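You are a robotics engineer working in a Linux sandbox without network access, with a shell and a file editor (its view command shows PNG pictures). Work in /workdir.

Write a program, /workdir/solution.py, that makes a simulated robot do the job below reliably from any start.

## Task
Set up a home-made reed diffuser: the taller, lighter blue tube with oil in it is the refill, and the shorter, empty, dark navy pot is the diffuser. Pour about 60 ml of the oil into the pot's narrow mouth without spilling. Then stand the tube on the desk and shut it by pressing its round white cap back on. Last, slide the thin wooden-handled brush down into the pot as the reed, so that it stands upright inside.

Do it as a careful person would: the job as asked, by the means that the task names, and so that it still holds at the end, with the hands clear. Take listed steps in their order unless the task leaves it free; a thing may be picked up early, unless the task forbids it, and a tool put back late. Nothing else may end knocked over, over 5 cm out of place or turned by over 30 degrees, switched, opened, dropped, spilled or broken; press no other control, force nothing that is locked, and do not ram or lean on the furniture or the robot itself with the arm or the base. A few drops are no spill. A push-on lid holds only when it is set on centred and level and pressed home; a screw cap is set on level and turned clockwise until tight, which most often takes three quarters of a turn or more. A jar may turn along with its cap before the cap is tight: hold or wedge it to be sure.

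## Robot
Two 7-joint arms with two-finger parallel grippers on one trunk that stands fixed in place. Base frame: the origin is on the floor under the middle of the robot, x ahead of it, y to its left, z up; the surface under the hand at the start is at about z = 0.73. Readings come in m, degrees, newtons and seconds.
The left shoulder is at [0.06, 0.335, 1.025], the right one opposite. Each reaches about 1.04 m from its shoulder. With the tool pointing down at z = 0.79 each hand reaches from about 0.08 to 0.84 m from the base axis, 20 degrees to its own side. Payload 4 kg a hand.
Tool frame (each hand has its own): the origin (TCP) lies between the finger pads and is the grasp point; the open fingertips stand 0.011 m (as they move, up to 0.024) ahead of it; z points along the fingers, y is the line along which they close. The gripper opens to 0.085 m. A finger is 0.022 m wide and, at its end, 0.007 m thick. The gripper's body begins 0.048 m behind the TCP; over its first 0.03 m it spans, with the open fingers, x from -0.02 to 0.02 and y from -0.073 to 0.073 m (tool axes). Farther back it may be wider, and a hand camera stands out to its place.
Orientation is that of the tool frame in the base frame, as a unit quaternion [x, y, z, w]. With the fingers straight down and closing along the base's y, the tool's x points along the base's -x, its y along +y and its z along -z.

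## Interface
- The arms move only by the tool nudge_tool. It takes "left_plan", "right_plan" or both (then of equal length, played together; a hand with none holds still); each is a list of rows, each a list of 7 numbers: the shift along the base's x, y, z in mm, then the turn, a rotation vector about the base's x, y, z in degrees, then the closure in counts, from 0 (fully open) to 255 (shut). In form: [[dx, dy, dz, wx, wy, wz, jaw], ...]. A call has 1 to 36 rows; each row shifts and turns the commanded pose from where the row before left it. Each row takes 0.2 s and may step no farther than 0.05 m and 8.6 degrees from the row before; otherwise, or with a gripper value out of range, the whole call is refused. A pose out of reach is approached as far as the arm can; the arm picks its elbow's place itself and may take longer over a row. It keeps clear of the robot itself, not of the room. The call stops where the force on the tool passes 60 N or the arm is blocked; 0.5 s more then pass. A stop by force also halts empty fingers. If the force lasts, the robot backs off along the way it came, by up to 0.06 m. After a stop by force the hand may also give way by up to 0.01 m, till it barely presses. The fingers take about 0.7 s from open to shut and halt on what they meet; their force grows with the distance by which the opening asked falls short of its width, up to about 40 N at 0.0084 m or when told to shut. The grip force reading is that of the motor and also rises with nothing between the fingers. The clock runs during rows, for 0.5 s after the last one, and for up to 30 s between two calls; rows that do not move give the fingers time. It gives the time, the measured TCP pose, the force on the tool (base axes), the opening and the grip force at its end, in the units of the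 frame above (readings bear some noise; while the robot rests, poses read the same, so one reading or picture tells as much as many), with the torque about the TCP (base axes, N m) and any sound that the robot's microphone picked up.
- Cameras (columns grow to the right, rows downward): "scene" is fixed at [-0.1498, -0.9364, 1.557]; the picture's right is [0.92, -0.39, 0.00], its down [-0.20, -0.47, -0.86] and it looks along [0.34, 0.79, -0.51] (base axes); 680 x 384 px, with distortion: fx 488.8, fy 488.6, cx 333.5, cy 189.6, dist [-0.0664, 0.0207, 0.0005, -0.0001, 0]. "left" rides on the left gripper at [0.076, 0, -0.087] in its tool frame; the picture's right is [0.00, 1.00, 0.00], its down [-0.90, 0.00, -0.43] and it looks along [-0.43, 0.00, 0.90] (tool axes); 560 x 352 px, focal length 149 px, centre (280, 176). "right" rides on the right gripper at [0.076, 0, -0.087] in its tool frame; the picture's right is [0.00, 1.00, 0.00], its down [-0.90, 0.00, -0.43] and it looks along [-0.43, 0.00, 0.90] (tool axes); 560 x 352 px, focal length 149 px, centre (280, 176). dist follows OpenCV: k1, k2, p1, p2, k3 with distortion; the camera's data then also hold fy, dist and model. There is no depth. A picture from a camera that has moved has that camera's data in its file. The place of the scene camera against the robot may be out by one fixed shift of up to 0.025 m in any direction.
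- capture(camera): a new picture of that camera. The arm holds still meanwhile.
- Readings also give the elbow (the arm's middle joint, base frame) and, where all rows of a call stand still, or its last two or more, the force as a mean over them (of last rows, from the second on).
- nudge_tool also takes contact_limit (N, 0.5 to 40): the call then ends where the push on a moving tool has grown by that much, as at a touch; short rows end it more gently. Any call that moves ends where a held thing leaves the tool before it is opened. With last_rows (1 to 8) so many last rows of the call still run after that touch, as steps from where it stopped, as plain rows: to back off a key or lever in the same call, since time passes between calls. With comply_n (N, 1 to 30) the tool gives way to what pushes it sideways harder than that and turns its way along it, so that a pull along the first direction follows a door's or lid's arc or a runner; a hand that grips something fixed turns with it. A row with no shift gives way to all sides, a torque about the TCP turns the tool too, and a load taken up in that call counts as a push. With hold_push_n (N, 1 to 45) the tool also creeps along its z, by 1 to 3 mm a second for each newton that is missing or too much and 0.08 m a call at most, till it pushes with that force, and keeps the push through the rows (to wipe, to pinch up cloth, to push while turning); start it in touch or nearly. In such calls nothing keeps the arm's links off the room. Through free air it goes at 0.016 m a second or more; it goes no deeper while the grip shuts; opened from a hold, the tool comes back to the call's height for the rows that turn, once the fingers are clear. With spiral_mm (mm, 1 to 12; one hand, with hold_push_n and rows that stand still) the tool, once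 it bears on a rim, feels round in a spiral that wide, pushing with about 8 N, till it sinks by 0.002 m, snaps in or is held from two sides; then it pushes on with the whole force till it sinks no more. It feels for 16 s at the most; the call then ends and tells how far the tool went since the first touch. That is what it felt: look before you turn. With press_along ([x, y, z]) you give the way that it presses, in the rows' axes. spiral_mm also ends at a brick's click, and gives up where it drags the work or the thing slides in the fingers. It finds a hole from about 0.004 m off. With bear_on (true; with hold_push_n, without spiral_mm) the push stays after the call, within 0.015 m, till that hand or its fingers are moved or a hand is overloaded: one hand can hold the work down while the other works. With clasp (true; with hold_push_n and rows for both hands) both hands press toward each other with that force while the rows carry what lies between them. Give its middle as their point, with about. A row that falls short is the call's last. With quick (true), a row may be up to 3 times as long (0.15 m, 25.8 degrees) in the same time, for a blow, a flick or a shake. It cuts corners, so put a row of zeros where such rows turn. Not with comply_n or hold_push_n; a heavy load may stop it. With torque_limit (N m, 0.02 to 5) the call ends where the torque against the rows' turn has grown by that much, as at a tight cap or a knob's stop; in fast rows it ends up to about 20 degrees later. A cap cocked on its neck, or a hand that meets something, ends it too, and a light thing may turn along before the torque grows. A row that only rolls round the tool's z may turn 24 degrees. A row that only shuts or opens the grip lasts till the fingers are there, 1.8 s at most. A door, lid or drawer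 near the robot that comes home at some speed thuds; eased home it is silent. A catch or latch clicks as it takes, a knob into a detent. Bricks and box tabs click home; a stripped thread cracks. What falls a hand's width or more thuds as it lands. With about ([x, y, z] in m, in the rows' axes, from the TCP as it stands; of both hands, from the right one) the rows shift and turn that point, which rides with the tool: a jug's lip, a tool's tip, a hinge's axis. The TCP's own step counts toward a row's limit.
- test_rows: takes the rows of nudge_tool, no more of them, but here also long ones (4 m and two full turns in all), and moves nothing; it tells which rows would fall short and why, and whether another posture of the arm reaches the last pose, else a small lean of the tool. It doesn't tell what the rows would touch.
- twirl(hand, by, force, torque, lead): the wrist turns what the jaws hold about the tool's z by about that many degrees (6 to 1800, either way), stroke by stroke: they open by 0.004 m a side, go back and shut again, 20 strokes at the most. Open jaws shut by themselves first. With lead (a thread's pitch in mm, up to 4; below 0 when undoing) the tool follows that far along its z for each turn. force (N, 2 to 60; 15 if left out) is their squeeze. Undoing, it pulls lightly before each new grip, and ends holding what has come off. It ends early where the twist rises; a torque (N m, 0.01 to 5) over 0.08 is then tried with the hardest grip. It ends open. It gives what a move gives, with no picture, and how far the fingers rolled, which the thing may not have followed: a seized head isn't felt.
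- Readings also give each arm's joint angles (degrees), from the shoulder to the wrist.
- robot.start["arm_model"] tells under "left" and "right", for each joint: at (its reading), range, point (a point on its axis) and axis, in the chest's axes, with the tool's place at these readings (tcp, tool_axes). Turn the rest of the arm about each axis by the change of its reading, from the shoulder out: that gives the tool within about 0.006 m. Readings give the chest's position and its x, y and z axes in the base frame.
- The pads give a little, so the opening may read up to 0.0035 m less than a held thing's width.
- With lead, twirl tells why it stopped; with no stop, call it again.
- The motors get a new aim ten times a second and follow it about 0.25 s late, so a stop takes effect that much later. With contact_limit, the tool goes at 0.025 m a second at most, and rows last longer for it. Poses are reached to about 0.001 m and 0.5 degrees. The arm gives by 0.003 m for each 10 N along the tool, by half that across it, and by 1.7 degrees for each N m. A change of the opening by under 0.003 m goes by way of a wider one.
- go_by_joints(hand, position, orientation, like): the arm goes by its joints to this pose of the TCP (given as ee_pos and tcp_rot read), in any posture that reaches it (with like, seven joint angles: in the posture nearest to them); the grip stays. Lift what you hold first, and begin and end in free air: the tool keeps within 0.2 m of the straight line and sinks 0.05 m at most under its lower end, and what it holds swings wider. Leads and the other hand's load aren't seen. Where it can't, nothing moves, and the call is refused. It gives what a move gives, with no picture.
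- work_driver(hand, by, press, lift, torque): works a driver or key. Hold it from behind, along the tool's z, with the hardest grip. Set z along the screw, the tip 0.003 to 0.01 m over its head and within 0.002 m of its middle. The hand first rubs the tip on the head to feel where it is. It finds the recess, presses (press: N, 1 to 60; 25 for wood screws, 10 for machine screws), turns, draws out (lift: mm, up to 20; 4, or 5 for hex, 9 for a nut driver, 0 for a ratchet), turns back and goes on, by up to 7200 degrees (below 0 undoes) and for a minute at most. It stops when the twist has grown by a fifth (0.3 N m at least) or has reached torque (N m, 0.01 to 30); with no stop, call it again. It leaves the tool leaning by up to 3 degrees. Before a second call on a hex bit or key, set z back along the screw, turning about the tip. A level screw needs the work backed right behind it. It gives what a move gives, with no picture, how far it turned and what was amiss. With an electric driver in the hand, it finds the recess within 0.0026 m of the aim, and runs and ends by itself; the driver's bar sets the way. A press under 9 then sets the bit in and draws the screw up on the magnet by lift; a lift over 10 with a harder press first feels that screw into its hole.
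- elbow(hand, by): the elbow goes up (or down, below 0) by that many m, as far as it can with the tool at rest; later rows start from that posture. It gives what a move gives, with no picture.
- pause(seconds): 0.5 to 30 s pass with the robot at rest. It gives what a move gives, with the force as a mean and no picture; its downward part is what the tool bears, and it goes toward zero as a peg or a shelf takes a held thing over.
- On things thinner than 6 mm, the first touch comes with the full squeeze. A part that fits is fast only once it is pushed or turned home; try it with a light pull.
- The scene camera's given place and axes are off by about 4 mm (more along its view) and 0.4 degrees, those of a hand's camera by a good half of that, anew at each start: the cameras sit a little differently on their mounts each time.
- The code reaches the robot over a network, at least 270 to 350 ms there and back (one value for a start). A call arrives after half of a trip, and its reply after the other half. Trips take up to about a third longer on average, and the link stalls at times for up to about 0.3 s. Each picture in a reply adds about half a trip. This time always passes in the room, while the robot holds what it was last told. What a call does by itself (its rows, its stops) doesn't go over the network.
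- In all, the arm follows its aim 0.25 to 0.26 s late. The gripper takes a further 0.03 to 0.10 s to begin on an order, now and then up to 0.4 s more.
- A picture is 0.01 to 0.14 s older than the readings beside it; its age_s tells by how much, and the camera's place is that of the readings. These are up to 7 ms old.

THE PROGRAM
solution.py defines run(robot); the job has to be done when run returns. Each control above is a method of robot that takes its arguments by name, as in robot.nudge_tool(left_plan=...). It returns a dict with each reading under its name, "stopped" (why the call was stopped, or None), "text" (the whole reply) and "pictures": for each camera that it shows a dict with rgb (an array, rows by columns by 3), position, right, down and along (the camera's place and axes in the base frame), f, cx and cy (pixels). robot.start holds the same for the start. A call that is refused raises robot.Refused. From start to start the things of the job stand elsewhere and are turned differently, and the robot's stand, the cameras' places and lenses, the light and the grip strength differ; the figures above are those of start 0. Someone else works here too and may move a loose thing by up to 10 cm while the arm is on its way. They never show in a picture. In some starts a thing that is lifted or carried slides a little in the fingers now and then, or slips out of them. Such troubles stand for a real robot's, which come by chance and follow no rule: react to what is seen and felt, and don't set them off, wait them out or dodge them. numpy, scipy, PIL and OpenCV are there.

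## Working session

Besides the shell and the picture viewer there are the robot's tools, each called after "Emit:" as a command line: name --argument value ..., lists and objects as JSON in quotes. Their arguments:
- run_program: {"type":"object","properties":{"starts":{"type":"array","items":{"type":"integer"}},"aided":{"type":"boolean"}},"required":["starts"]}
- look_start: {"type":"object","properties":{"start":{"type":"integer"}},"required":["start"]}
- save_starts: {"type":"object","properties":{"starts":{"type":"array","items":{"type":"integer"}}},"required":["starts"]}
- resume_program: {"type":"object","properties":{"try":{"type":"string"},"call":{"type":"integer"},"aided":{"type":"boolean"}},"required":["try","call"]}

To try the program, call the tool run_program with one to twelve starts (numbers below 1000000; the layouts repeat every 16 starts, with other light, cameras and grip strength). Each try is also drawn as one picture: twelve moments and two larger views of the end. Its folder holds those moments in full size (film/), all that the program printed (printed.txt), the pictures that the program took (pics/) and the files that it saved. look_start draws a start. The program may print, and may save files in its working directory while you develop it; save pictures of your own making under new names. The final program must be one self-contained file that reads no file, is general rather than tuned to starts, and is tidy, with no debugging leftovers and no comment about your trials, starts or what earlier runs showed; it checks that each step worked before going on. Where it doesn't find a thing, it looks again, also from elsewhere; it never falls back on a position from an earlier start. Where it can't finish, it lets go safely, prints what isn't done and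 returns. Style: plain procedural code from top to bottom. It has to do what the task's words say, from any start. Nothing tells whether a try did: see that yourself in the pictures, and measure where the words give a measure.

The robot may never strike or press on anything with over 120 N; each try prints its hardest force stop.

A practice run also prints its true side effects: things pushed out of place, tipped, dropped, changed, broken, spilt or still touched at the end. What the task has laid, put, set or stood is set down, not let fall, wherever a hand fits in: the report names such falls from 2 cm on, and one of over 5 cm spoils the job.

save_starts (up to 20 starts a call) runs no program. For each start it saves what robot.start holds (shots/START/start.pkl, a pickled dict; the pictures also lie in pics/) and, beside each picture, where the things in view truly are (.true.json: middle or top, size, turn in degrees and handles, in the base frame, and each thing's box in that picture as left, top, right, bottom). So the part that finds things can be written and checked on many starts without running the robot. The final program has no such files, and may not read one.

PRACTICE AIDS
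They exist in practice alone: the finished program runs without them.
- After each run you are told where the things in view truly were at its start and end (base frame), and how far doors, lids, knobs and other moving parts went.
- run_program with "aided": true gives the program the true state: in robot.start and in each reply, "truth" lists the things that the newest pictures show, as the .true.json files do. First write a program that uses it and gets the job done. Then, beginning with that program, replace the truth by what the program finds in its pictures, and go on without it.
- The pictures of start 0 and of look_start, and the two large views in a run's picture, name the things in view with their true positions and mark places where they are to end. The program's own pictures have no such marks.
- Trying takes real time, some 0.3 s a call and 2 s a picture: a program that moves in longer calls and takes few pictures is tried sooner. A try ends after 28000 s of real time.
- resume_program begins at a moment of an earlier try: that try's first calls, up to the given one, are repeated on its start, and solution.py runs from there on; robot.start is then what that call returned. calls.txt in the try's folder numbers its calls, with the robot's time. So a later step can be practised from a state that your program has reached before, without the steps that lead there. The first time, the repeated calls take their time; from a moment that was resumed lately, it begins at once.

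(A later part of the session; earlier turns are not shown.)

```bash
    job.places[name] = place
    return pic


def posts(job, names):
    """Upright cylinders (x, y, radius, height) that cover the named things."""
    cover = []
    for name in job.places.keys() & names:
        place = job.places[name]
        if name == "brush":
            cover += [(*(place + step * level(place[2]))[:2], 0.011, 0.01) for step in span(0.09, 0.015)]
        else:
            cover.append((*place, RADIUS["cap"], HEIGHT[name] + 0.015 * (name == "tube")))
    return cover


def distances(points, cylinders):
    """How far each point is from the nearest cylinder."""
    nearest = np.full(points.shape[:-1], np.inf)
    for x, y, radius, height in cylinders:
        out, over = np.hypot(points[..., 0] - x, points[..., 1] - y) - radius, points[..., 2] - DESK - height
        nearest = np.minimum(nearest, np.where((out > 0) & (over > 0), np.hypot(out, over), np.maximum(out, over)))
    return nearest


def seen_empty(job, points):
    """Whether a picture of the survey shows the bare desk through each point."""
    return np.max([sample(pic, pic.white, points) for pic in job.views], 0) > 0.5


def clutter_distances(job):
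    """For each cell of the space over the desk, how far it is from anything that is not a thing of the job."""
    cells = CORNER + CELL * np.moveaxis(np.indices((70, 120, 30)), 0, -1)
    empty = seen_empty(job, cells)
    past_edge = np.cumsum(empty[..., :1], 0) > 2
    filled = np.logical_and.accumulate(~empty, 2) & past_edge
    filled &= (cells[..., 2] < DESK + 0.15) | (cells[..., 0] > 0.72)
    filled &= distances(cells[..., :1, :], posts(job, job.places)) > 0.03
    return distance_transform_edt(~filled) * CELL


# ---------------------------------------------------------------- choosing a hand and a way

def hand_balls(opening):
    """Balls (x, y, z, radius in the tool frame) that cover the fingers, the camera, the hand and the wrist."""
    half = opening / 2
    paired = [(0, half + 0.004, 0.008, 0.012), (0, half + 0.01, -0.02, 0.015), (0, half + 0.013, -0.045, 0.02),
              (0, 0.045, -0.075, 0.026), (0.081, 0.01, -0.097, 0.021), (0.06, 0.025, -0.18, 0.03)]
    middle = [(0, 0, -0.08, 0.03), (0, 0, -0.11, 0.04), (-0.04, 0, -0.1, 0.032), (0, 0, -0.15, 0.047),
              (0, 0, -0.2, 0.048), (0, 0, -0.25, 0.048), (0, 0, -0.31, 0.06)]
    return np.vstack([paired, np.multiply(paired, [1, -1, 1, 1]), middle])


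def crowding(job, path, balls, handled):
    """A cost that grows as the balls, led along the path, come near anything but the handled things."""
    poses = along_path(path, range(len(path)), np.arange(0, len(path) - 0.99, 0.1))
    centres = poses[:, None, :3] + balls[:, :3] @ np.swapaxes(tool_axes(poses), 1, 2)
    things = distances(centres, TRUNK + posts(job, job.places.keys() - handled))
    desk = np.where(balls[:, 2] < -0.07, centres[..., 2] - DESK, 1)
    clutter = map_coordinates(job.clutter, np.moveaxis((centres - CORNER) / CELL, 2, 0), order=1, mode="nearest")
    rooms = [(gap - balls[:, 3]).min() for gap in (things, desk, clutter)]
    return float(np.dot([20, 20, 5], np.exp(-np.array(rooms) / [0.006, 0.008, 0.012])))


def arm_at(job, hand, angles):
    """For each row of joint angles: the TCP, the tool's axes, and a point on each joint and its axis."""
    model = job.arms[hand]
    turn = np.tile(np.transpose(job.now["chest axes"]), (len(angles), 1, 1))
    shift, points, axes = np.array(job.now["chest position"]), [], []
    for point, axis, change in zip(model["point"], unit(np.array(model["axis"])), (angles - model["at"]).T):
        points.append(shift + turn @ point)
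        axes.append(turn @ axis)
        turn = turn @ Rotation.from_rotvec(change[:, None] * axis, degrees=True).as_matrix()
        shift = points[-1] - turn @ point
    return shift + turn @ model["tcp"], turn @ np.transpose(model["tool_axes"]), np.stack(points, 1), np.stack(axes, 1)


def step_toward(job, hand, angles, poses):
    """The joint angles after the least motion toward the poses; also the miss and the elbow's height before it."""
    tcp, tool, points, axes = arm_at(job, hand, angles)
    miss = np.c_[poses[:, :3] - tcp, np.cross(tool, tool_axes(poses), axis=1).sum(2) / 2]
    levers = np.concatenate([np.cross(axes, tcp[:, None] - points), axes], 2)
    step = levers @ np.linalg.solve(np.swapaxes(levers, 1, 2) @ levers + 1e-4 * np.eye(6), miss[..., None])
    step = np.degrees(step[..., 0])
    step /= np.maximum(np.abs(step).max(1, keepdims=True) / 25, 1)
    return angles + step, np.linalg.norm(miss, axis=1), points[:, 3, 2]


def strain(job, hand, paths):
    """For each path, the best posture to begin it in, and a cost for how awkward it then is for the arm."""
    seeds = [(swivel, 20, swivel, 90, roll, 60, -roll) for swivel, roll in grid([-60, 0, 60], [-90, 0, 90])]
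    angles, tries = np.tile(seeds, (len(paths), 1)), np.repeat(paths, len(seeds), 0)
    for _ in range(20):
        angles = step_toward(job, hand, angles, tries[:, 0])[0]
    first = angles = (angles + 180) % 360 - 180
    low, high = np.transpose(job.arms[hand]["range"])
    worst, travel = np.zeros((2, len(tries)))
    for leg in range(paths.shape[1] - 1):
        for share in (0.17, 0.33, 0.5, 0.67, 0.83, 1, 1, 1):
            before = angles
            angles, miss, elbow = step_toward(job, hand, angles, (1 - share) * tries[:, leg] + share * tries[:, leg + 1])
            margin = np.maximum(np.minimum(angles - low, high - angles).min(1), -10)
            worst = np.maximum(worst, 10 * np.exp(-margin / 5) + np.exp((DESK + 0.35 - elbow) / 0.07))
            travel += np.linalg.norm(angles - before, axis=1)
        worst += 100 * (miss > 0.003)
    costs = (worst + travel / 500).reshape(len(paths), -1)
    return first.reshape(len(paths), -1, 7)[np.arange(len(paths)), costs.argmin(1)], costs.min(1)


def ranked(job, ways):
    """Each way with each hand as (cost, hand, first posture, way), the best first."""
    paths = np.array([way.path for way in ways])
    paths[..., 3] = np.unwrap(paths[..., 3], period=360)
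    return sorted(((cost + way.cost, hand, angles, way) for hand in SIDE
                   for angles, cost, way in zip(*strain(job, hand, paths), ways)), key=lambda choice: choice[0])


def set_out(job, ways):
    """Parks one arm and brings the other to the beginning of the best way that it can follow. Returns that way."""
    for cost, hand, angles, way in ranked(job, ways)[:8]:
        if cost > 60:
            break
        job.hand = "left" if hand == "right" else "right"
        swing_to(job, (0.4, SIDE[job.hand] * 0.58, DESK + HIGH, 0, 90))
        job.hand = hand
        try:
            swing_to(job, way.path[0], angles)
        except Trouble:
            continue
        if "every row is in reach" in job.robot.test_rows(**plan_through(job, np.array(way.path)))["text"]:
            return way
    raise Trouble("neither hand has a clear way")
E
cat > dev/p3.py <<'E'


# ---------------------------------------------------------------- taking hold and letting go

def approach(grasp):
    """The poses that lead to a grasp: high up, above all things, just short of it, and the grasp."""
    short = shifted(grasp, -0.055 * tool_axes(grasp)[:, 2])
    return [at_height(short, HIGH), at_height(short, CLEAR), short, grasp]


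def take(job, name, point, widths, lift):
    """Shuts the fingers on a thing whose outline has its origin at point, and notes how it lies in them."""
    opening = float(reading(job, "grip_width"))
    set_jaw(job, 0)
    here = pose_now(job)
    job.load = SimpleNamespace(name=name, rest=here, lift=lift, opening=min(opening, OPEN), widths=widths,
                               offset=(point - here[:3]) @ tool_now(job), pitch=here[4], sunk=0.0)
    pic = check_load(job)
    job.load.sunk = 0.0
    return pic


def holding(job):
    return job.load.widths[0] < reading(job, "grip_width") < job.load.widths[1]


def load_axes(job):
    """The held thing's own ahead, left and up, in the tool frame."""
    return tool_axes(np.array([0, 0, 0, 0, job.load.pitch])).T


def check_load(job):
    """Measures how the held thing lies in the fingers now, as it may slide. Returns the picture.

    The load's offset is where its outline is in the tool frame; its pitch is that of the tool at which it
    is level as it was on the desk.
    """
    load = job.load
    if not holding(job):
        raise Trouble(f"the {load.name} is not in the fingers")
    pic, axes = look(job), load_axes(job)
    values, support = fit_outline(pic, outline_of(load.name), pic.tcp + pic.tool @ load.offset, pic.tool @ axes,
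                                  (0.012, 0.005, 0.016, 8))
    if support < 0.5:
        load.sunk = np.inf
        raise Trouble(f"the {load.name} has slipped in the fingers")
    load.offset = load.offset + axes @ values[:3]
    load.pitch -= values[3]
    load.sunk -= values[2]
    if load.sunk > 0.018 or abs(load.pitch - load.rest[4]) > 15:
        raise Trouble(f"the {load.name} has slid too far in the fingers")
    return pic


def put_down(job):
    """Sets the held thing down gently at its resting place; a tube that hangs too low, right where it is."""
    load, here = job.load, pose_now(job)
    rest = np.r_[load.rest[:4], load.pitch]
    over = shifted(rest, load.lift * UP)
    if load.name != "tube":
        move(job, at_height(here, over[2] - DESK), speed=0.06)
        move(job, over, shifted(rest, 0.04 * UP))
    elif load.sunk > 0.018:
        rest[[0, 1, 3]] = here[[0, 1, 3]]
    else:
        creep(job, over, speed=0.06)
    if not feel(job, shifted(rest, -0.008 * UP), speed=0.009):
        raise Trouble(f"the {load.name} did not meet the desk")


def let_go(job):
    """Opens the fingers and draws the hand back and up."""
    if job.load:
        opening, job.load = job.load.opening, None
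        set_jaw(job, opening)
    if pose_now(job)[2] < DESK + CLEAR - 0.01:
        move(job, approach(pose_now(job))[2], speed=0.05)
    move(job, at_height(pose_now(job), HIGH))
    set_jaw(job, OPEN)


# ---------------------------------------------------------------- pouring

def tilt_for(kept):
    """The tilt at which the tube can keep just so many ml."""
    tilts, bore = np.arange(0, 90, 0.1), BORE["tube"]
    across = span(bore, bore / 100)
    depths = HEIGHT["tube"] - FLOOR - np.outer(np.tan(np.radians(tilts)), bore - across)
    volumes = np.maximum(depths, 0) @ (2 * np.sqrt(np.abs(bore ** 2 - across ** 2))) * bore / 100 * 1e6
    return np.interp(-kept, -volumes, tilts)


def pouring_pose(mouth, heading, tilt, load):
    """The pose that holds the tilted tube with its lip close over the middle of the pot's mouth."""
    angle, ahead = np.radians(tilt), level(heading)
    height = max(0.009 + 0.022 / np.tan(angle), CARRY + HEIGHT["tube"] * np.cos(angle) - HEIGHT["pot"])
    lip = mouth + height * UP - 0.004 * ahead
    rim = lip - RADIUS["tube"] * (np.cos(angle) * ahead - np.sin(angle) * UP)
    return pose_for(rim, heading, load.pitch + tilt, load.offset)


def beside(pot, heading, load):
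    """The pose that holds the tube upright next to the pot."""
    return pose_for(above(pot, CARRY + HEIGHT["tube"]) - 0.08 * level(heading), heading, load.pitch, load.offset)


def place_for_tube(job):
    """A bare spot near the tube's own that leaves the hand room at the other things."""
    tube = above(job.places["tube"], 0)
    spots = tube + np.vstack([np.zeros(3), 0.02 * spokes(16), 0.038 * spokes(16)])
    feet = spots[:, None] + 0.035 * spokes(12)
    bare = (seen_empty(job, feet) | (np.linalg.norm(feet - tube, axis=2) < 0.055)).all(1)
    costs = 0.05 * np.linalg.norm(spots - tube, axis=1) ** 2 + ~bare
    for name in job.places.keys() - {"tube"}:
        place = job.places[name]
        busy = above(place, 0) + (0.09 * level(place[2]) if name == "brush" else 0)
        costs += np.maximum(0.115 - np.linalg.norm(spots - busy, axis=1), 0) ** 2
    return spots[costs.argmin()]


def ways_to_pour(job, spot):
    """The ways to take the tube from the side, pour from it and stand it on the spot."""
    pot, grip = job.places["pot"], HEIGHT["tube"] - TUBE_GRIP
    axis = tool_axes(np.array([0, 0, 0, 0, TUBE_PITCH]))[2]
    load = SimpleNamespace(offset=TUBE_GRIP * axis, pitch=TUBE_PITCH)
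    tube = np.array([(*(step * axis), RADIUS["tube"]) for step in np.linspace(0.02 - grip, TUBE_GRIP, 5)])
    for heading in span(135, 15):
        reach, leave = (approach(pose_for(above(place, grip), heading, TUBE_PITCH))
                        for place in (job.places["tube"], spot))
        cost = sum(crowding(job, path, hand_balls(OPEN), {"tube"}) for path in (reach, leave))
        for toward in heading + span(90, 22.5):
            carry = [shifted(reach[-1], CARRY * UP), beside(pot, toward, load), shifted(leave[-1], CARRY * UP)]
            tip = [carry[1], *(pouring_pose(above(pot, HEIGHT["pot"]), toward, tilt, load) for tilt in (38, 78))]
            yield SimpleNamespace(
                path=[reach[0], *reach[2:], *tip, *carry[1:], leave[-1]], heading=heading, toward=toward,
                cost=cost + crowding(job, carry, np.vstack([hand_balls(0.05), tube]), {"tube"})
                + crowding(job, tip, np.vstack([hand_balls(0.05), tube]), {"tube", "pot"}))


def pour(job, heading):
    """Tilts the tube by stages until it can keep only what is to stay in it, and rights it again."""
    load = job.load
    mouth = measure_top(check_load(job), "pot", above(job.places["pot"], HEIGHT["pot"]))
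    dry = tilt = tilt_for(job.oil) - 7
    try:
        move(job, pouring_pose(mouth, heading, dry, load), speed=0.04, turning=10)
        for share in (0, 1 / 3, 2 / 3, 1, 1):
            mouth = measure_top(check_load(job), "pot", mouth)
            tilts = np.linspace(tilt, tilt_for(job.oil - share * DOSE) - 2 * (share == 0), 6)
            tilt = tilts[-1]
            move(job, *(pouring_pose(mouth, heading, step, load) for step in tilts[1:]),
                 speed=0.02, turning=max(np.ptp(tilts) / 4, 0.5))
        order(job, "pause", seconds=4)
        check_load(job)
    finally:
        move(job, *(pouring_pose(mouth, heading, step, load) for step in np.linspace(tilt, dry, 6)[1:]), turning=12)
        order(job, "pause", seconds=2)
        pic = look(job); measure_oil(pic, "pot", measure_top(pic, "pot", mouth), level_axes(pic))
        move(job, beside(mouth, heading, load), speed=0.05, turning=15)


def pour_oil(job):
    survey(job, "tube", "pot")
    if job.oil is None:
        job.spot = place_for_tube(job)
    way = set_out(job, list(ways_to_pour(job, job.spot)))
    move(job, at_height(way.path[0], CLEAR))
    pic = look_again(job, "tube")
    rim = measure_top(pic, "tube", above(job.places["tube"], HEIGHT["tube"]))
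    for stage in (2, 3):
        creep(job, approach(pose_for(above(rim, HEIGHT["tube"] - TUBE_GRIP), way.heading, TUBE_PITCH))[stage])
        rim = measure_top(look(job), "tube", rim)
    settle(job, pose_for(above(rim, HEIGHT["tube"] - TUBE_GRIP), way.heading, TUBE_PITCH))
    pic = take(job, "tube", rim, (0.042, 0.052), CARRY)
    load = job.load
    if job.oil is None:
        job.oil = measure_oil(pic, "tube", pic.tcp + pic.tool @ load.offset, pic.tool @ load_axes(job))
        if job.oil is None:
            raise Trouble("the oil in the tube could not be made out")
    move(job, shifted(load.rest, CARRY * UP), speed=0.04)
    check_load(job)
    if not job.poured:
        creep(job, beside(job.places["pot"], way.toward, load), speed=0.06)
        pour(job, way.toward)
        job.poured = True
        pic = check_load(job)
        measure_oil(pic, "tube", pic.tcp + pic.tool @ load.offset, pic.tool @ load_axes(job))
    load.rest[:2] = job.spot[:2]
    put_down(job)
    pic = check_load(job)
    measure_oil(pic, "tube", pic.tcp + pic.tool @ load.offset, pic.tool @ load_axes(job))
    let_go(job)


# ---------------------------------------------------------------- capping

def cap_grasp(cap, heading, pitch):
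    return pose_for(above(cap, 0.012), heading, pitch, (0, 0, 0.013))


def camera_over(place, heading, height=CLEAR):
    """The pose, fingers down, from which the camera looks straight down on a place."""
    return pose_for(above(place, height), heading, 90, (0.076, 0, 0))


def ways_to_cap(job):
    """The ways to take the cap from above and set it on the tube."""
    tube = job.places["tube"]
    for heading, pitch in grid(np.arange(-180, 180, 15), [90, 75, 60]):
        reach = approach(cap_grasp(job.places["cap"], heading, pitch))
        press = approach(shifted(cap_grasp(tube, heading, pitch), (HEIGHT["tube"] - CAP_SEAT) * UP))
        yield SimpleNamespace(
            path=[*reach, reach[1], camera_over(tube, heading), *press[2:]], heading=heading, pitch=pitch,
            cost=crowding(job, reach, hand_balls(CAP_OPENING), {"cap"}) + (90 - pitch) / 10
            + crowding(job, press, hand_balls(CAP_OPENING), {"cap", "tube"}))


def seat_cap(job, rim, heading):
    """Lowers the cap, centred and level, until it sinks over the rim; if it lands on the rim, tries next to it."""
    load = job.load
    for shift in [np.zeros(3), *(0.0018 * spokes(6))]:
        check_load(job)
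        on_rim = pose_for(rim + shift + HEIGHT["cap"] * UP, heading, load.pitch, load.offset)
        move(job, shifted(on_rim, 0.005 * UP), speed=0.03)
        settle(job, shifted(on_rim, 0.003 * UP), 0.0003)
        touched = feel(job, shifted(on_rim, -(CAP_SEAT + 0.004) * UP), speed=0.004)
        if touched and pose_now(job)[2] < on_rim[2] - CAP_SEAT / 2:
            return
        move(job, shifted(on_rim, 0.008 * UP), speed=0.02)
    raise Trouble("the cap does not go onto the tube")


def press_down(job, force):
    still = [[0] * 6 + [job.jaw[job.hand]]] * 12
    order(job, "nudge_tool", **{f"{job.hand}_plan": still}, hold_push_n=force, press_along=[0, 0, -1])


def cap_tube(job):
    survey(job, "cap", "tube")
    way = set_out(job, list(ways_to_cap(job)))
    set_jaw(job, CAP_OPENING)
    move(job, way.path[1])
    look_again(job, "cap")
    creep(job, approach(cap_grasp(job.places["cap"], way.heading, way.pitch))[2], speed=0.04)
    top = measure_top(look_again(job, "cap"), "cap", above(job.places["cap"], HEIGHT["cap"]))
    grasp = cap_grasp(top, way.heading, way.pitch)
    creep(job, shifted(grasp, 0.002 * UP))
    settle(job, grasp)
    take(job, "cap", top, (0.05, 0.06), CLEAR)
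    move(job, shifted(grasp, 0.03 * UP), speed=0.04)
    check_load(job)
    move(job, *approach(grasp)[2:0:-1])
    move(job, camera_over(job.places["tube"], way.heading))
    rim = measure_top(check_load(job), "tube", above(job.places["tube"], HEIGHT["tube"]))
    move(job, pose_for(rim + (HEIGHT["cap"] + 0.02) * UP, way.heading, job.load.pitch, job.load.offset), speed=0.06)
    job.heard = ""
    seat_cap(job, rim, way.heading)
    press_down(job, 20)
    if "snap" not in job.heard:
        raise Trouble("the cap did not snap on")
    job.loose.remove("cap")
    del job.places["cap"]
    let_go(job)


# ---------------------------------------------------------------- the reed

def brush_grasp(brush, pitch):
    """The grasp just behind the ferrule, with the camera over the bristles."""
    return pose_for(above(brush, BRUSH_AXIS) + BRUSH_GRIP * level(brush[2]), brush[2], pitch, (0, 0, 0.021))


def reed_pose(tip, heading, lean, load):
    """The pose that holds the brush with the tip of its handle at a point, leaning toward the hand."""
    axis = np.cos(np.radians(lean)) * UP - np.sin(np.radians(lean)) * level(heading)
    return pose_for(tip + BRUSH_HALF * axis, heading, load.pitch - 90 - lean, load.offset)


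def ways_to_reed(job):
    """The ways to take the brush from above, turn it upright and lower it into the pot."""
    brush, pot = job.places["brush"], job.places["pot"]
    for pitch in (80, 85, 90, 95, 100, 105, 110):
        reach = approach(brush_grasp(brush, pitch))
        load = SimpleNamespace(offset=(above(brush, BRUSH_AXIS) - reach[-1][:3]) @ tool_axes(reach[-1]), pitch=pitch)
        cost = crowding(job, reach, hand_balls(BRUSH_OPENING), {"brush"}) + abs(pitch - 90) / 30
        for heading in span(135, 15):
            leave = approach(reed_pose(above(pot, FLOOR), heading, REED_LEAN, load))
            lower = [at_height(leave[-1], TURNING), leave[-1], leave[2], leave[0]]
            yield SimpleNamespace(path=[*reach, reach[1], camera_over(pot, heading), *lower], heading=heading,
                                  pitch=pitch, cost=cost + crowding(job, lower, hand_balls(0.05), {"brush", "pot"}))


def stand_reed(job):
    survey(job, "brush", "pot")
    way = set_out(job, list(ways_to_reed(job)))
    set_jaw(job, BRUSH_OPENING)
    move(job, way.path[1])
    look_again(job, "brush")
    creep(job, approach(brush_grasp(job.places["brush"], way.pitch))[2], speed=0.04)
    look_again(job, "brush")
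    grasp = brush_grasp(job.places["brush"], way.pitch)
    creep(job, shifted(grasp, 0.008 * UP))
    if not feel(job, shifted(grasp, -0.01 * UP), speed=0.006) or pose_now(job)[2] > grasp[2] + 0.004:
        raise Trouble("the fingers did not reach the desk beside the brush")
    grasp[2] = pose_now(job)[2] + 0.0025
    settle(job, grasp, 0.0005)
    take(job, "brush", above(job.places["brush"], BRUSH_AXIS), (0.007, 0.022), TURNING)
    load = job.load
    move(job, shifted(grasp, 0.03 * UP), speed=0.04)
    check_load(job)
    move(job, *approach(grasp)[2:0:-1])
    move(job, camera_over(job.places["pot"], way.heading))
    mouth = measure_top(check_load(job), "pot", above(job.places["pot"], HEIGHT["pot"]))
    entry = reed_pose(mouth + 0.015 * UP, way.heading, 0, load)
    move(job, at_height(pose_now(job), TURNING - 0.05), at_height(entry, TURNING))
    check_load(job)
    creep(job, entry, reed_pose(above(mouth, FLOOR + 0.02), way.heading, 0, load), speed=0.04)
    check_load(job)
    foot = above(mouth, FLOOR) - 0.009 * level(way.heading)
    creep(job, reed_pose(foot + 0.012 * UP, way.heading, REED_LEAN, load))
    if not feel(job, reed_pose(foot - 0.012 * UP, way.heading, REED_LEAN, load), speed=0.006):
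        raise Trouble("the brush did not meet the pot's floor")
    look(job)
    let_go(job)
    look(job)


# ---------------------------------------------------------------- the job

def make_safe(job):
    """After trouble: sets down what is held, lets go and gets clear, as far as each of these works."""
    for action in ([put_down] if job.load and holding(job) else []) + [let_go]:
        try:
            action(job)
        except Trouble as trouble:
            print(f"While getting clear, {trouble}.")


def run(robot):
    job = SimpleNamespace(robot=robot, now=robot.start, arms=robot.start["arm_model"], hand="right", heard="",
                          jaw={"left": 0, "right": 0}, loose=["tube", "pot", "cap", "brush"], places={},
                          views=[], clutter=None, load=None, spot=None, oil=None, poured=False)
    steps = [(pour_oil, "pouring the oil and standing the tube on the desk"), (cap_tube, "capping the tube"),
             (stand_reed, "standing the brush in the pot")]
    for index, (step, title) in enumerate(steps):
        for _ in range(ATTEMPTS):
            try:
                step(job)
                break
            except Trouble as trouble:
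                print(f"While {title}, {trouble}.")
                make_safe(job)
        else:
            print("Not done:", "; ".join(title for _, title in steps[index:]))
            return
E
python - <<'E'
s=open('dev/p1.py').read()
s=s.replace('''UP = np.array([0.0, 0.0, 1.0])
''','''CAP_SEAT = 0.0075  # how far the cap sinks over the tube's rim

# The robot.
SIDE = {"left": 1, "right": -1}
OPEN = 0.085
TRUNK = [(-0.05, 0, 0.05, 2), (0.06, 0.335, 0.06, 2), (0.06, -0.335, 0.06, 2)]  # x, y, radius, height

# How the job is done. Heights count from the desk, angles are in degrees.
DOSE = 60  # ml
ATTEMPTS = 7  # at each step
VIEWPOINTS = [(0.45, 0.2, 0), (0.52, 0.36, 40), (0.36, 0.16, 20)]  # x, y and heading for the left hand
HIGH = 0.37  # where the arms swing freely
TURNING = 0.32  # where the brush is turned upright
CLEAR = 0.195  # where the fingers pass over all things
CARRY = 0.047  # the tube's foot while it is carried
TUBE_GRIP = 0.062  # below its rim
TUBE_PITCH = 30
CAP_OPENING = 0.075
BRUSH_GRIP = 0.04  # from its middle toward the bristles
BRUSH_OPENING = 0.039
REED_LEAN = 5  # just enough to rest against the pot's rim

# The grid of the map of clutter.
CORNER = np.array([0.15, -0.6, DESK])
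CELL = 0.01

UP = np.array([0.0, 0.0, 1.0])
''').replace('BRUSH_AXIS = 0.005\n\n','BRUSH_AXIS = 0.005\n')
open('dev/p1.py','w').write(s)
E
cat > dev/shim.py <<'E'


# ======== development logging only
import pickle as _pk, time as _tm
np.set_printoptions(precision=1, suppress=True, linewidth=200)
_L = dict(n=0, T={}, calls=0, fits=[], log=open('log.txt', 'w'))
_print = print
def _log(*a): _print(*a, file=_L['log'], flush=True)
def print(*a): _log('!!!!', *a); _print(*a)
class _Robot:
    def __init__(s, r): s.r = r; s.start = r.start; s.Refused = r.Refused
    def __getattr__(s, k):
        def call(**a):
            r = getattr(s.r, k)(**a); _L['calls'] += 1
            if k == 'capture':
                _L['raw'] = r['pictures']; _L['T'] = {t['name']: t for t in r.get('truth') or [] if 'centre' in t}
            elif k == 'test_rows': _log('   test_rows', r['text'][:300])
            else:
                j = _L['job']; old = j.now; j.now = r; p = pose_now(j); h = j.hand; j.now = old
                _log('  c%d t%.0f %s %s' % (_L['calls'], r['time_s'], k[:5], h[0]), np.r_[p[:3]*1000, p[3:]], 'w%.1f' % (r[h+'_grip_width']*1000), 'F', r.get(h+'_mean force', r[h+'_wrist_force']),
                     'q', [round(v) for v in r[h+'_joint angles']], r.get('heard') or '', ('STOP ' + r['stopped'][:90]) if r['stopped'] else '')
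            return r
        return call
def _wrap(name, after):
    f = globals()[name]
    def g(*a, **k):
        if a and hasattr(a[0], 'robot'): _L['job'] = a[0]
        t = _tm.process_time(); r = f(*a, **k); after(r, _tm.process_time() - t, *a); return r
    globals()[name] = g
_N = {'tube': 'ball tube', 'pot': 'brush pot', 'cap': 'ball tube cap', 'brush': 'dusting brush'}
def _true(n):
    t = _L['T'].get(_N[n]); return '' if not t else 'TRUE %s tilt %s' % (t['centre'], t.get('tilt'))
def _look(r, t, job):
    _L['n'] += 1; r.n = _L['n']
    _pk.dump(dict(pictures=_L['raw'], truth=list(_L['T'].values()), now={k: v for k, v in job.now.items() if k != 'pictures'}, hand=job.hand), open('s%d.pkl' % r.n, 'wb'))
    _log('  pic', r.n)
def _fit(r, t, pic, outline, origin, axes, leeway, *a):
    _L['fits'].append((pic.n, outline, origin, axes, leeway, r)); _pk.dump(_L['fits'], open('fits.pkl', 'wb'))
    _log('     fit%d pic%d' % (len(_L['fits']) - 1, pic.n), r[0]*[1000, 1000, 1000, 1], 'sup %.2f cpu %.1f' % (r[1], t))
_wrap('order', lambda *a: None); _wrap('look', _look); _wrap('fit_outline', _fit)
_wrap('search', lambda r, t, pics, n, *a: _log('     search', n, r[0][:2]*1000, r[0][2:], '%.2f' % r[1], _true(n)))
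_wrap('measure_top', lambda r, t, pic, n, *a: _log('     top', n, r*1000, _true(n)))
_wrap('measure_oil', lambda r, t, pic, n, *a: _log('     OIL', n, r))
_wrap('check_load', lambda r, t, j, *a: _log('     load', j.load.name, j.load.offset*1000, 'pitch %.1f sunk %.1f tilt %.1f' % (j.load.pitch, j.load.sunk*1000, pose_now(j)[4] - j.load.pitch), 'at', (r.tcp + r.tool @ j.load.offset)*1000, _true(j.load.name)))
_wrap('ranked', lambda r, t, *a: [_log('  WAY %.2f (room %.2f)' % (c, w.cost), h, q, {k: float(v) for k, v in vars(w).items() if k not in ('path', 'cost')}, 'cpu %.1f' % t) for c, h, q, w in r[:2]])
_run = run
def run(robot): _run(_Robot(robot))
E
cat > dev/build.sh <<'E'
#!/bin/sh
# build.sh [dev]
cd /workdir; cat dev/p1.py dev/p2.py dev/p3.py > dev/sol.py; cp dev/sol.py solution.py
[ "$1" = dev ] && cat dev/shim.py >> solution.py
python -c "import ast;ast.parse(open('solution.py').read())"; wc -l solution.py
E
chmod +x dev/build.sh; dev/build.sh dev
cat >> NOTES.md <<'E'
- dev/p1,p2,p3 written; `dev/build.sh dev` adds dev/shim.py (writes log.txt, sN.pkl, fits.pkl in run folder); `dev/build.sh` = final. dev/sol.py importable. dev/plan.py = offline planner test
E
cat > dev/plan.py <<'E'
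import sys,pickle,time; sys.path.insert(0,'dev')
from sol import *
np.set_printoptions(precision=0,suppress=True,linewidth=200)
def mkjob(s):
    d=pickle.load(open(f'shots/{s}/start.pkl','rb'))
    job=SimpleNamespace(now=d,arms=d['arm_model'],places={})
    job.views=[prepare(d['pictures'][h],np.array(d[h+'_ee_pos']),Rotation.from_quat(d[h+'_tcp_rot']).as_matrix()) for h in SIDE]
    for n in ('tube','pot','cap','brush'): job.places[n]=search(job.views,n)[0]
    job.clutter=clutter_distances(job);return job
def show(n,job,W):
    t=time.time();c,h,q,w=ranked(job,list(W))[0];print('   ',n,'%.2f (%.2f)'%(c,w.cost),h,q,{k:float(v) for k,v in vars(w).items() if k not in('path','cost')},'%.1fs'%(time.time()-t))
if __name__=='__main__':
  for s in map(int,sys.argv[1:]):
    job=mkjob(s);spot=place_for_tube(job);print(s,'tube',job.places['tube']*1000,'pot',job.places['pot']*1000,'shift',(spot[:2]-job.places['tube'])*1000)
    show('pour',job,ways_to_pour(job,spot));job.places['tube']=spot[:2]
    show('cap ',job,ways_to_cap(job));del job.places['cap']
    show('reed',job,ways_to_reed(job))
E
export OMP_NUM_THREADS=1; (python dev/plan.py 0 1 2 3 4 5 6 7 > /tmp/a.txt 2>&1 & python dev/plan.py 8 9 10 11 12 13 14 15 > /tmp/b.txt 2>&1; wait); cat /tmp/a.txt /tmp/b.txt
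```

```text
976 solution.py
0 tube [440. -67.] pot [303. 355.] shift [15. 35.]
    pour 3.37 (0.33) left [-71. -64. -89.  67. -10.  78. -70.] {'heading': 30.0, 'toward': 97.5} 1.1s
    cap  0.66 (0.26) left [ 53.  37. -14.  45.   9.  99. -63.] {'heading': 0.0, 'pitch': 90.0} 0.5s
    reed 1.86 (0.11) right [-25.  17. -64.  87.  15.  86.  51.] {'heading': 90.0, 'pitch': 90.0} 0.9s
1 tube [ 484. -155.] pot [312. 260.] shift [15. 35.]
    pour 4.34 (2.01) left [-66. -54. -96.  83. -10.  43. -53.] {'heading': 0.0, 'toward': 67.5} 1.1s
    cap  0.90 (0.27) left [ 58.  47. -13.  26.  10. 108. -64.] {'heading': 0.0, 'pitch': 90.0} 0.4s
    reed 2.14 (0.42) right [-21.  19. -65.  86.  24.  93.  46.] {'heading': 90.0, 'pitch': 100.0} 0.7s
2 tube [435. -58.] pot [485. 201.] shift [ 0. 38.]
    pour 1.25 (0.27) left [  98.   41.   37.   72.   37.   84. -104.] {'heading': 30.0, 'toward': 52.5} 1.0s
    cap  0.69 (0.27) right [ 23.  10.  -6.  86.   1.  85. -29.] {'heading': 0.0, 'pitch': 90.0} 0.4s
    reed 2.58 (0.96) right [55. 18. 43. 79. -7. 88. 77.] {'heading': 30.0, 'pitch': 95.0} 0.7s
3 tube [486. -66.] pot [392. 192.] shift [18.  8.]
    pour 3.61 (2.01) left [122.  35.  75. 103.  29.  35. -81.] {'heading': 0.0, 'toward': 45.0} 1.0s
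    cap  0.73 (0.33) left [ 53.  37. -14.  44.   9.  99. -63.] {'heading': 0.0, 'pitch': 90.0} 0.4s
    reed 1.50 (0.18) left [  63.   42.   27.   36.  -22.  100. -138.] {'heading': 60.0, 'pitch': 95.0} 0.7s
4 tube [ 456. -151.] pot [325. 302.] shift [35. 15.]
    pour 2.78 (0.50) left [ 43.  28. -48. 101. -92. -72.  67.] {'heading': -15.0, 'toward': 75.0} 1.0s
    cap  0.89 (0.24) left [ 58.  47. -13.  25.  10. 108. -64.] {'heading': 0.0, 'pitch': 90.0} 0.4s
    reed 2.02 (0.63) right [-20.  19. -64.  85.  24.  93.  46.] {'heading': 90.0, 'pitch': 100.0} 0.7s
5 tube [416. -47.] pot [516.  16.] shift [-15.  35.]
    pour 1.19 (0.31) left [ 101.   39.   37.   75.   37.   85. -107.] {'heading': 30.0, 'toward': 30.0} 1.0s
    cap  0.62 (0.22) left [ 63.  36.  10.  45.  -6.  99. 124.] {'heading': -180.0, 'pitch': 90.0} 0.4s
    reed 3.00 (1.03) right [23. 10. -6. 86.  5. 87. 61.] {'heading': 90.0, 'pitch': 95.0} 0.6s
6 tube [375. -16.] pot [278.  28.] shift [18.  8.]
    pour 1.26 (0.28) right [-25.  37. -50.  88. -32.  79. 108.] {'heading': 120.0, 'toward': 142.5} 0.9s
    cap  0.66 (0.26) left [ 63.  36.  10.  45.  -6.  99. 124.] {'heading': -180.0, 'pitch': 90.0} 0.4s
    reed 2.60 (0.35) left [  63.   42.   27.   37.  -22.  100. -138.] {'heading': 30.0, 'pitch': 95.0} 0.6s
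7 tube [447. -64.] pot [478.  95.] shift [ 0. 38.]
    pour 1.13 (0.24) left [  72.   40.  -12.   69.   61.  100. -117.] {'heading': 30.0, 'toward': 52.5} 1.0s
    cap  0.66 (0.25) right [ 23.  10.  -5.  85.   1.  85. -29.] {'heading': 0.0, 'pitch': 90.0} 0.4s
    reed 2.64 (0.96) right [-13.  21. -50.  78.  16.  88.  53.] {'heading': -15.0, 'pitch': 90.0} 0.7s
8 tube [461. -76.] pot [411.   9.] shift [38.  0.]
    pour 6.97 (5.09) right [-67.  41. -91. 115. -19.  33.  77.] {'heading': 75.0, 'toward': 97.5} 1.0s
    cap  0.58 (0.19) left [ 53.  38. -14.  44.   9.  99. -63.] {'heading': 0.0, 'pitch': 90.0} 0.5s
    reed 1.75 (0.73) left [  62.   37.   23.   47.  -21.   91. -136.] {'heading': 30.0, 'pitch': 100.0} 0.7s
9 tube [453. -66.] pot [566. -31.] shift [0. 0.]
    pour 1.04 (0.26) left [  72.   40.  -10.   68.   61.  100. -117.] {'heading': 30.0, 'toward': 30.0} 1.0s
    cap  0.71 (0.22) right [ 17.   7.  -4.  89.   1.  84. -21.] {'heading': 0.0, 'pitch': 90.0} 0.4s
    reed 3.21 (1.43) right [-16.  20. -51.  80.  19.  90.  56.] {'heading': -45.0, 'pitch': 95.0} 0.6s
10 tube [399. -74.] pot [341. 160.] shift [ 0. 38.]
    pour 1.32 (0.21) left [ 108.   32.   36.   88.   44.   74. -108.] {'heading': 15.0, 'toward': 60.0} 0.9s
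    cap  0.64 (0.24) left [ 62.  37.  10.  44.  -6.  99. 124.] {'heading': -180.0, 'pitch': 90.0} 0.4s
    reed 3.08 (1.24) right [  7.   9. -19.  87.   3.  84.  63.] {'heading': 0.0, 'pitch': 90.0} 0.7s
11 tube [508. -54.] pot [398. -63.] shift [18.  8.]
    pour 19.14 (17.46) left [ 55.  22.  58. 110. -86.  73. 115.] {'heading': -75.0, 'toward': -120.0} 0.9s
    cap  0.75 (0.26) right [ 17.   7.  -4.  89.   1.  84. -21.] {'heading': 0.0, 'pitch': 90.0} 0.4s
    reed 1.55 (0.20) right [  9.  14. -13.  80.   8.  87.  68.] {'heading': 105.0, 'pitch': 95.0} 0.6s
12 tube [ 495. -143.] pot [ 364. -115.] shift [18.  8.]
    pour 12.38 (11.27) right [-47.  33. -48.  93. -38.  73. 108.] {'heading': 90.0, 'toward': 135.0} 0.9s
    cap  5.33 (4.92) left [ 80.  42.  30.  38.  -5.  99. -74.] {'heading': 15.0, 'pitch': 75.0} 0.5s
    reed 10.34 (7.66) right [ -3.   5. -16.  91.  -3.  82.  78.] {'heading': 105.0, 'pitch': 85.0} 0.7s
13 tube [394.  43.] pot [411. 336.] shift [0. 0.]
    pour 1.29 (0.22) left [ 109.   28.   39.   95.   42.   81. -115.] {'heading': 30.0, 'toward': 75.0} 0.9s
    cap  0.60 (0.24) left [ 48.  30. -15.  57.   7.  93. 119.] {'heading': -180.0, 'pitch': 90.0} 0.4s
    reed 2.51 (0.06) right [-18.  42. -99.  82.  42. 102.  16.] {'heading': 30.0, 'pitch': 90.0} 0.6s
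14 tube [ 487. -119.] pot [349.  57.] shift [20.  0.]
    pour 4.07 (2.97) left [ 95.  39.  34.  75.  42.  69. -99.] {'heading': 15.0, 'toward': 60.0} 0.9s
    cap  0.75 (0.37) left [ 53.  37. -14.  45.   9.  99. -63.] {'heading': 0.0, 'pitch': 90.0} 0.4s
    reed 1.86 (0.12) right [20.  8. -4. 88.  1. 84. 65.] {'heading': -15.0, 'pitch': 90.0} 0.6s
15 tube [489. -82.] pot [451. 331.] shift [18.  8.]
    pour 4.65 (3.43) left [ 39.  32. -54.  98. -93. -87.  63.] {'heading': 0.0, 'toward': 67.5} 1.1s
    cap  0.87 (0.48) left [ 53.  37. -14.  45.   9.  99. -63.] {'heading': 0.0, 'pitch': 90.0} 0.4s
    reed 1.48 (0.39) left [  62.   37.   24.   47.  -21.   91. -135.] {'heading': 75.0, 'pitch': 100.0} 0.7s
```

Emit:
run_program --starts '[2,0,5]' --aided true

```text
start 2: the program ran to its end; ended at 557 s after 239 calls; force stops 0; side effects: none; picture: runs/013_start2/film.png
truly, at the start (base frame, m): ball tube middle [0.437, -0.057, 0.797], turned -86.0 degrees; brush pot middle [0.485, 0.196, 0.785], turned -75.0 degrees; dusting brush middle [0.45, -0.222, 0.734], turned -180.0 degrees; brush pot top [0.485, 0.196, 0.736], turned -75.0 degrees; ball tube cap middle [0.4, -0.15, 0.741], turned 180.0 degrees; table tennis ball middle [0.62, -0.115, 0.754], turned -15.0 degrees; table tennis ball middle [0.635, -0.18, 0.754], turned 179.0 degrees; sponge middle [0.595, 0.13, 0.746]
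truly, at the end (base frame, m): ball tube middle [0.443, -0.021, 0.797], turned -82.0 degrees; brush pot middle [0.485, 0.196, 0.785], turned -75.0 degrees; dusting brush middle [0.45, -0.222, 0.734], turned -180.0 degrees; brush pot top [0.485, 0.196, 0.736], turned -75.0 degrees; ball tube cap middle [0.443, -0.021, 0.868], turned 180.0 degrees; sponge middle [0.595, 0.13, 0.746]; table tennis ball middle [0.62, -0.115, 0.754], turned -15.0 degrees; table tennis ball middle [0.635, -0.18, 0.754], turned 179.0 degrees; mug middle [0.62, 0.3, 0.777], turned -140.0 degrees
While pouring the oil and standing the tube on the desk, the pot is not where it was.
While pouring the oil and standing the tube on the desk, the hand met something on its way.
While getting clear, the hand met something on its way.
While pouring the oil and standing the tube on the desk, the pot is not where it was.
While capping the tube, the arm fell short of its aim.
While capping the tube, the cap and the tube could not be found.
While capping the tube, the cap and the tube could not be found.
While capping the tube, the cap and the tube could not be found.
While capping the tube, the cap and the tube could not be found.
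While capping the tube, the cap and the tube could not be found.
While capping the tube, the cap and the tube could not be found.
Not done: capping the tube; standing the brush in the pot

start 0: the program ran to its end; ended at 634 s after 176 calls; force stops 0; side effects: none; picture: runs/013_start0/film.png
truly, at the start (base frame, m): ball tube middle [0.44, -0.068, 0.797], turned 120.0 degrees; brush pot middle [0.303, 0.355, 0.785], turned -98.0 degrees; dusting brush middle [0.4, -0.222, 0.734], turned -180.0 degrees; brush pot top [0.303, 0.355, 0.736], turned -98.0 degrees; ball tube cap middle [0.35, -0.15, 0.741], turned 180.0 degrees; table tennis ball middle [0.57, -0.115, 0.754], turned -15.0 degrees; table tennis ball middle [0.585, -0.18, 0.754], turned 179.0 degrees; table tennis ball middle [0.598, -0.07, 0.754], turned -112.0 degrees; ball tray middle [0.61, -0.13, 0.746], turned 180.0 degrees; table tennis ball middle [0.64, -0.125, 0.754], turned 82.0 degrees; cracked ball middle [0.646, -0.197, 0.751], turned -83.0 degrees; table tennis ball middle [0.65, -0.065, 0.754], turned 151.0 degrees; usb stick middle [0.586, -0.325, 0.734], turned -110.0 degrees; plastic tub middle [0.817, 0.012, 0.956], turned 180.0 degrees; mug middle [0.57, 0.3, 0.777], turned -140.0 degrees
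truly, at the end (base frame, m): ball tube middle [0.407, -0.003, 0.797], turned 143.0 degrees; brush pot middle [0.303, 0.355, 0.785], turned -98.0 degrees; dusting brush middle [0.4, -0.222, 0.734], turned -180.0 degrees; ball tube cap middle [0.35, -0.15, 0.741], turned 180.0 degrees; table tennis ball middle [0.57, -0.115, 0.754], turned -15.0 degrees; table tennis ball middle [0.598, -0.07, 0.754], turned -112.0 degrees; table tennis ball middle [0.585, -0.18, 0.754], turned 179.0 degrees; sponge middle [0.545, 0.13, 0.746]; ball tray middle [0.61, -0.13, 0.746], turned 180.0 degrees; table tennis ball middle [0.65, -0.065, 0.754], turned 151.0 degrees; table tennis ball middle [0.64, -0.125, 0.754], turned 82.0 degrees
truly, parts that move: top pedestal drawer slides from 0 (shut) to 455 (open) mm: 0 at the start, 0 to 0 on the way, 0 at the end
While pouring the oil and standing the tube on the desk, the pot is not where it was.
While pouring the oil and standing the tube on the desk, the pot is not where it was.
While pouring the oil and standing the tube on the desk, the pot is not where it was.
While pouring the oil and standing the tube on the desk, the pot is not where it was.
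While pouring the oil and standing the tube on the desk, the pot is not where it was.
While pouring the oil and standing the tube on the desk, the hand met something on its way.
While getting clear, the hand met something on its way.
While pouring the oil and standing the tube on the desk, the pot is not where it was.
Not done: pouring the oil and standing the tube on the desk; capping the tube; standing the brush in the pot

start 5: the program ran to its end; ended at 445 s after 180 calls; force stops 0; side effects: none; picture: runs/013_start5/film.png
truly, at the start (base frame, m): ball tube middle [0.417, -0.045, 0.797], turned -155.0 degrees; brush pot middle [0.52, 0.017, 0.785], turned 85.0 degrees; dusting brush middle [0.4, -0.222, 0.734], turned -180.0 degrees; brush pot top [0.52, 0.017, 0.736], turned 85.0 degrees; ball tube cap middle [0.35, -0.15, 0.741], turned 180.0 degrees; sponge middle [0.545, 0.13, 0.746]; table tennis ball middle [0.585, -0.18, 0.754], turned 179.0 degrees; table tennis ball middle [0.57, -0.115, 0.754], turned -15.0 degrees; table tennis ball middle [0.598, -0.07, 0.754], turned -112.0 degrees; plastic tub middle [0.817, 0.012, 0.956], turned -180.0 degrees; cracked ball middle [0.646, -0.197, 0.751], turned -83.0 degrees; ball tray middle [0.61, -0.13, 0.746], turned -180.0 degrees; usb stick middle [0.586, -0.325, 0.734], turned -110.0 degrees; table tennis ball middle [0.64, -0.125, 0.754], turned 82.0 degrees; mug middle [0.57, 0.3, 0.777], turned -140.0 degrees; table tennis ball middle [0.65, -0.065, 0.754], turned 151.0 degrees
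truly, at the end (base frame, m): ball tube middle [0.47, -0.03, 0.797], turned -153.0 degrees; brush pot middle [0.52, 0.017, 0.785], turned 85.0 degrees; dusting brush middle [0.4, -0.222, 0.734], turned -180.0 degrees; brush pot top [0.52, 0.017, 0.736], turned 85.0 degrees; table tennis ball middle [0.57, -0.115, 0.754], turned -15.0 degrees; ball tube cap middle [0.35, -0.15, 0.741], turned 180.0 degrees; table tennis ball middle [0.598, -0.07, 0.754], turned -112.0 degrees; table tennis ball middle [0.585, -0.18, 0.754], turned 179.0 degrees; table tennis ball middle [0.64, -0.125, 0.754], turned 82.0 degrees; table tennis ball middle [0.65, -0.065, 0.754], turned 151.0 degrees; ball tray middle [0.61, -0.13, 0.746], turned -180.0 degrees; sponge middle [0.545, 0.13, 0.746]; plastic tub middle [0.817, 0.012, 0.956], turned -180.0 degrees; cracked ball middle [0.646, -0.197, 0.751], turned -83.0 degrees
While pouring the oil and standing the tube on the desk, the pot is not where it was.
While pouring the oil and standing the tube on the desk, the tube has slid too far in the fingers.
While pouring the oil and standing the tube on the desk, the pot is not where it was.
While pouring the oil and standing the tube on the desk, the pot is not where it was.
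While pouring the oil and standing the tube on the desk, the pot is not where it was.
While pouring the oil and standing the tube on the desk, the pot is not where it was.
While pouring the oil and standing the tube on the desk, the pot is not where it was.
Not done: pouring the oil and standing the tube on the desk; capping the tube; standing the brush in the pot
```

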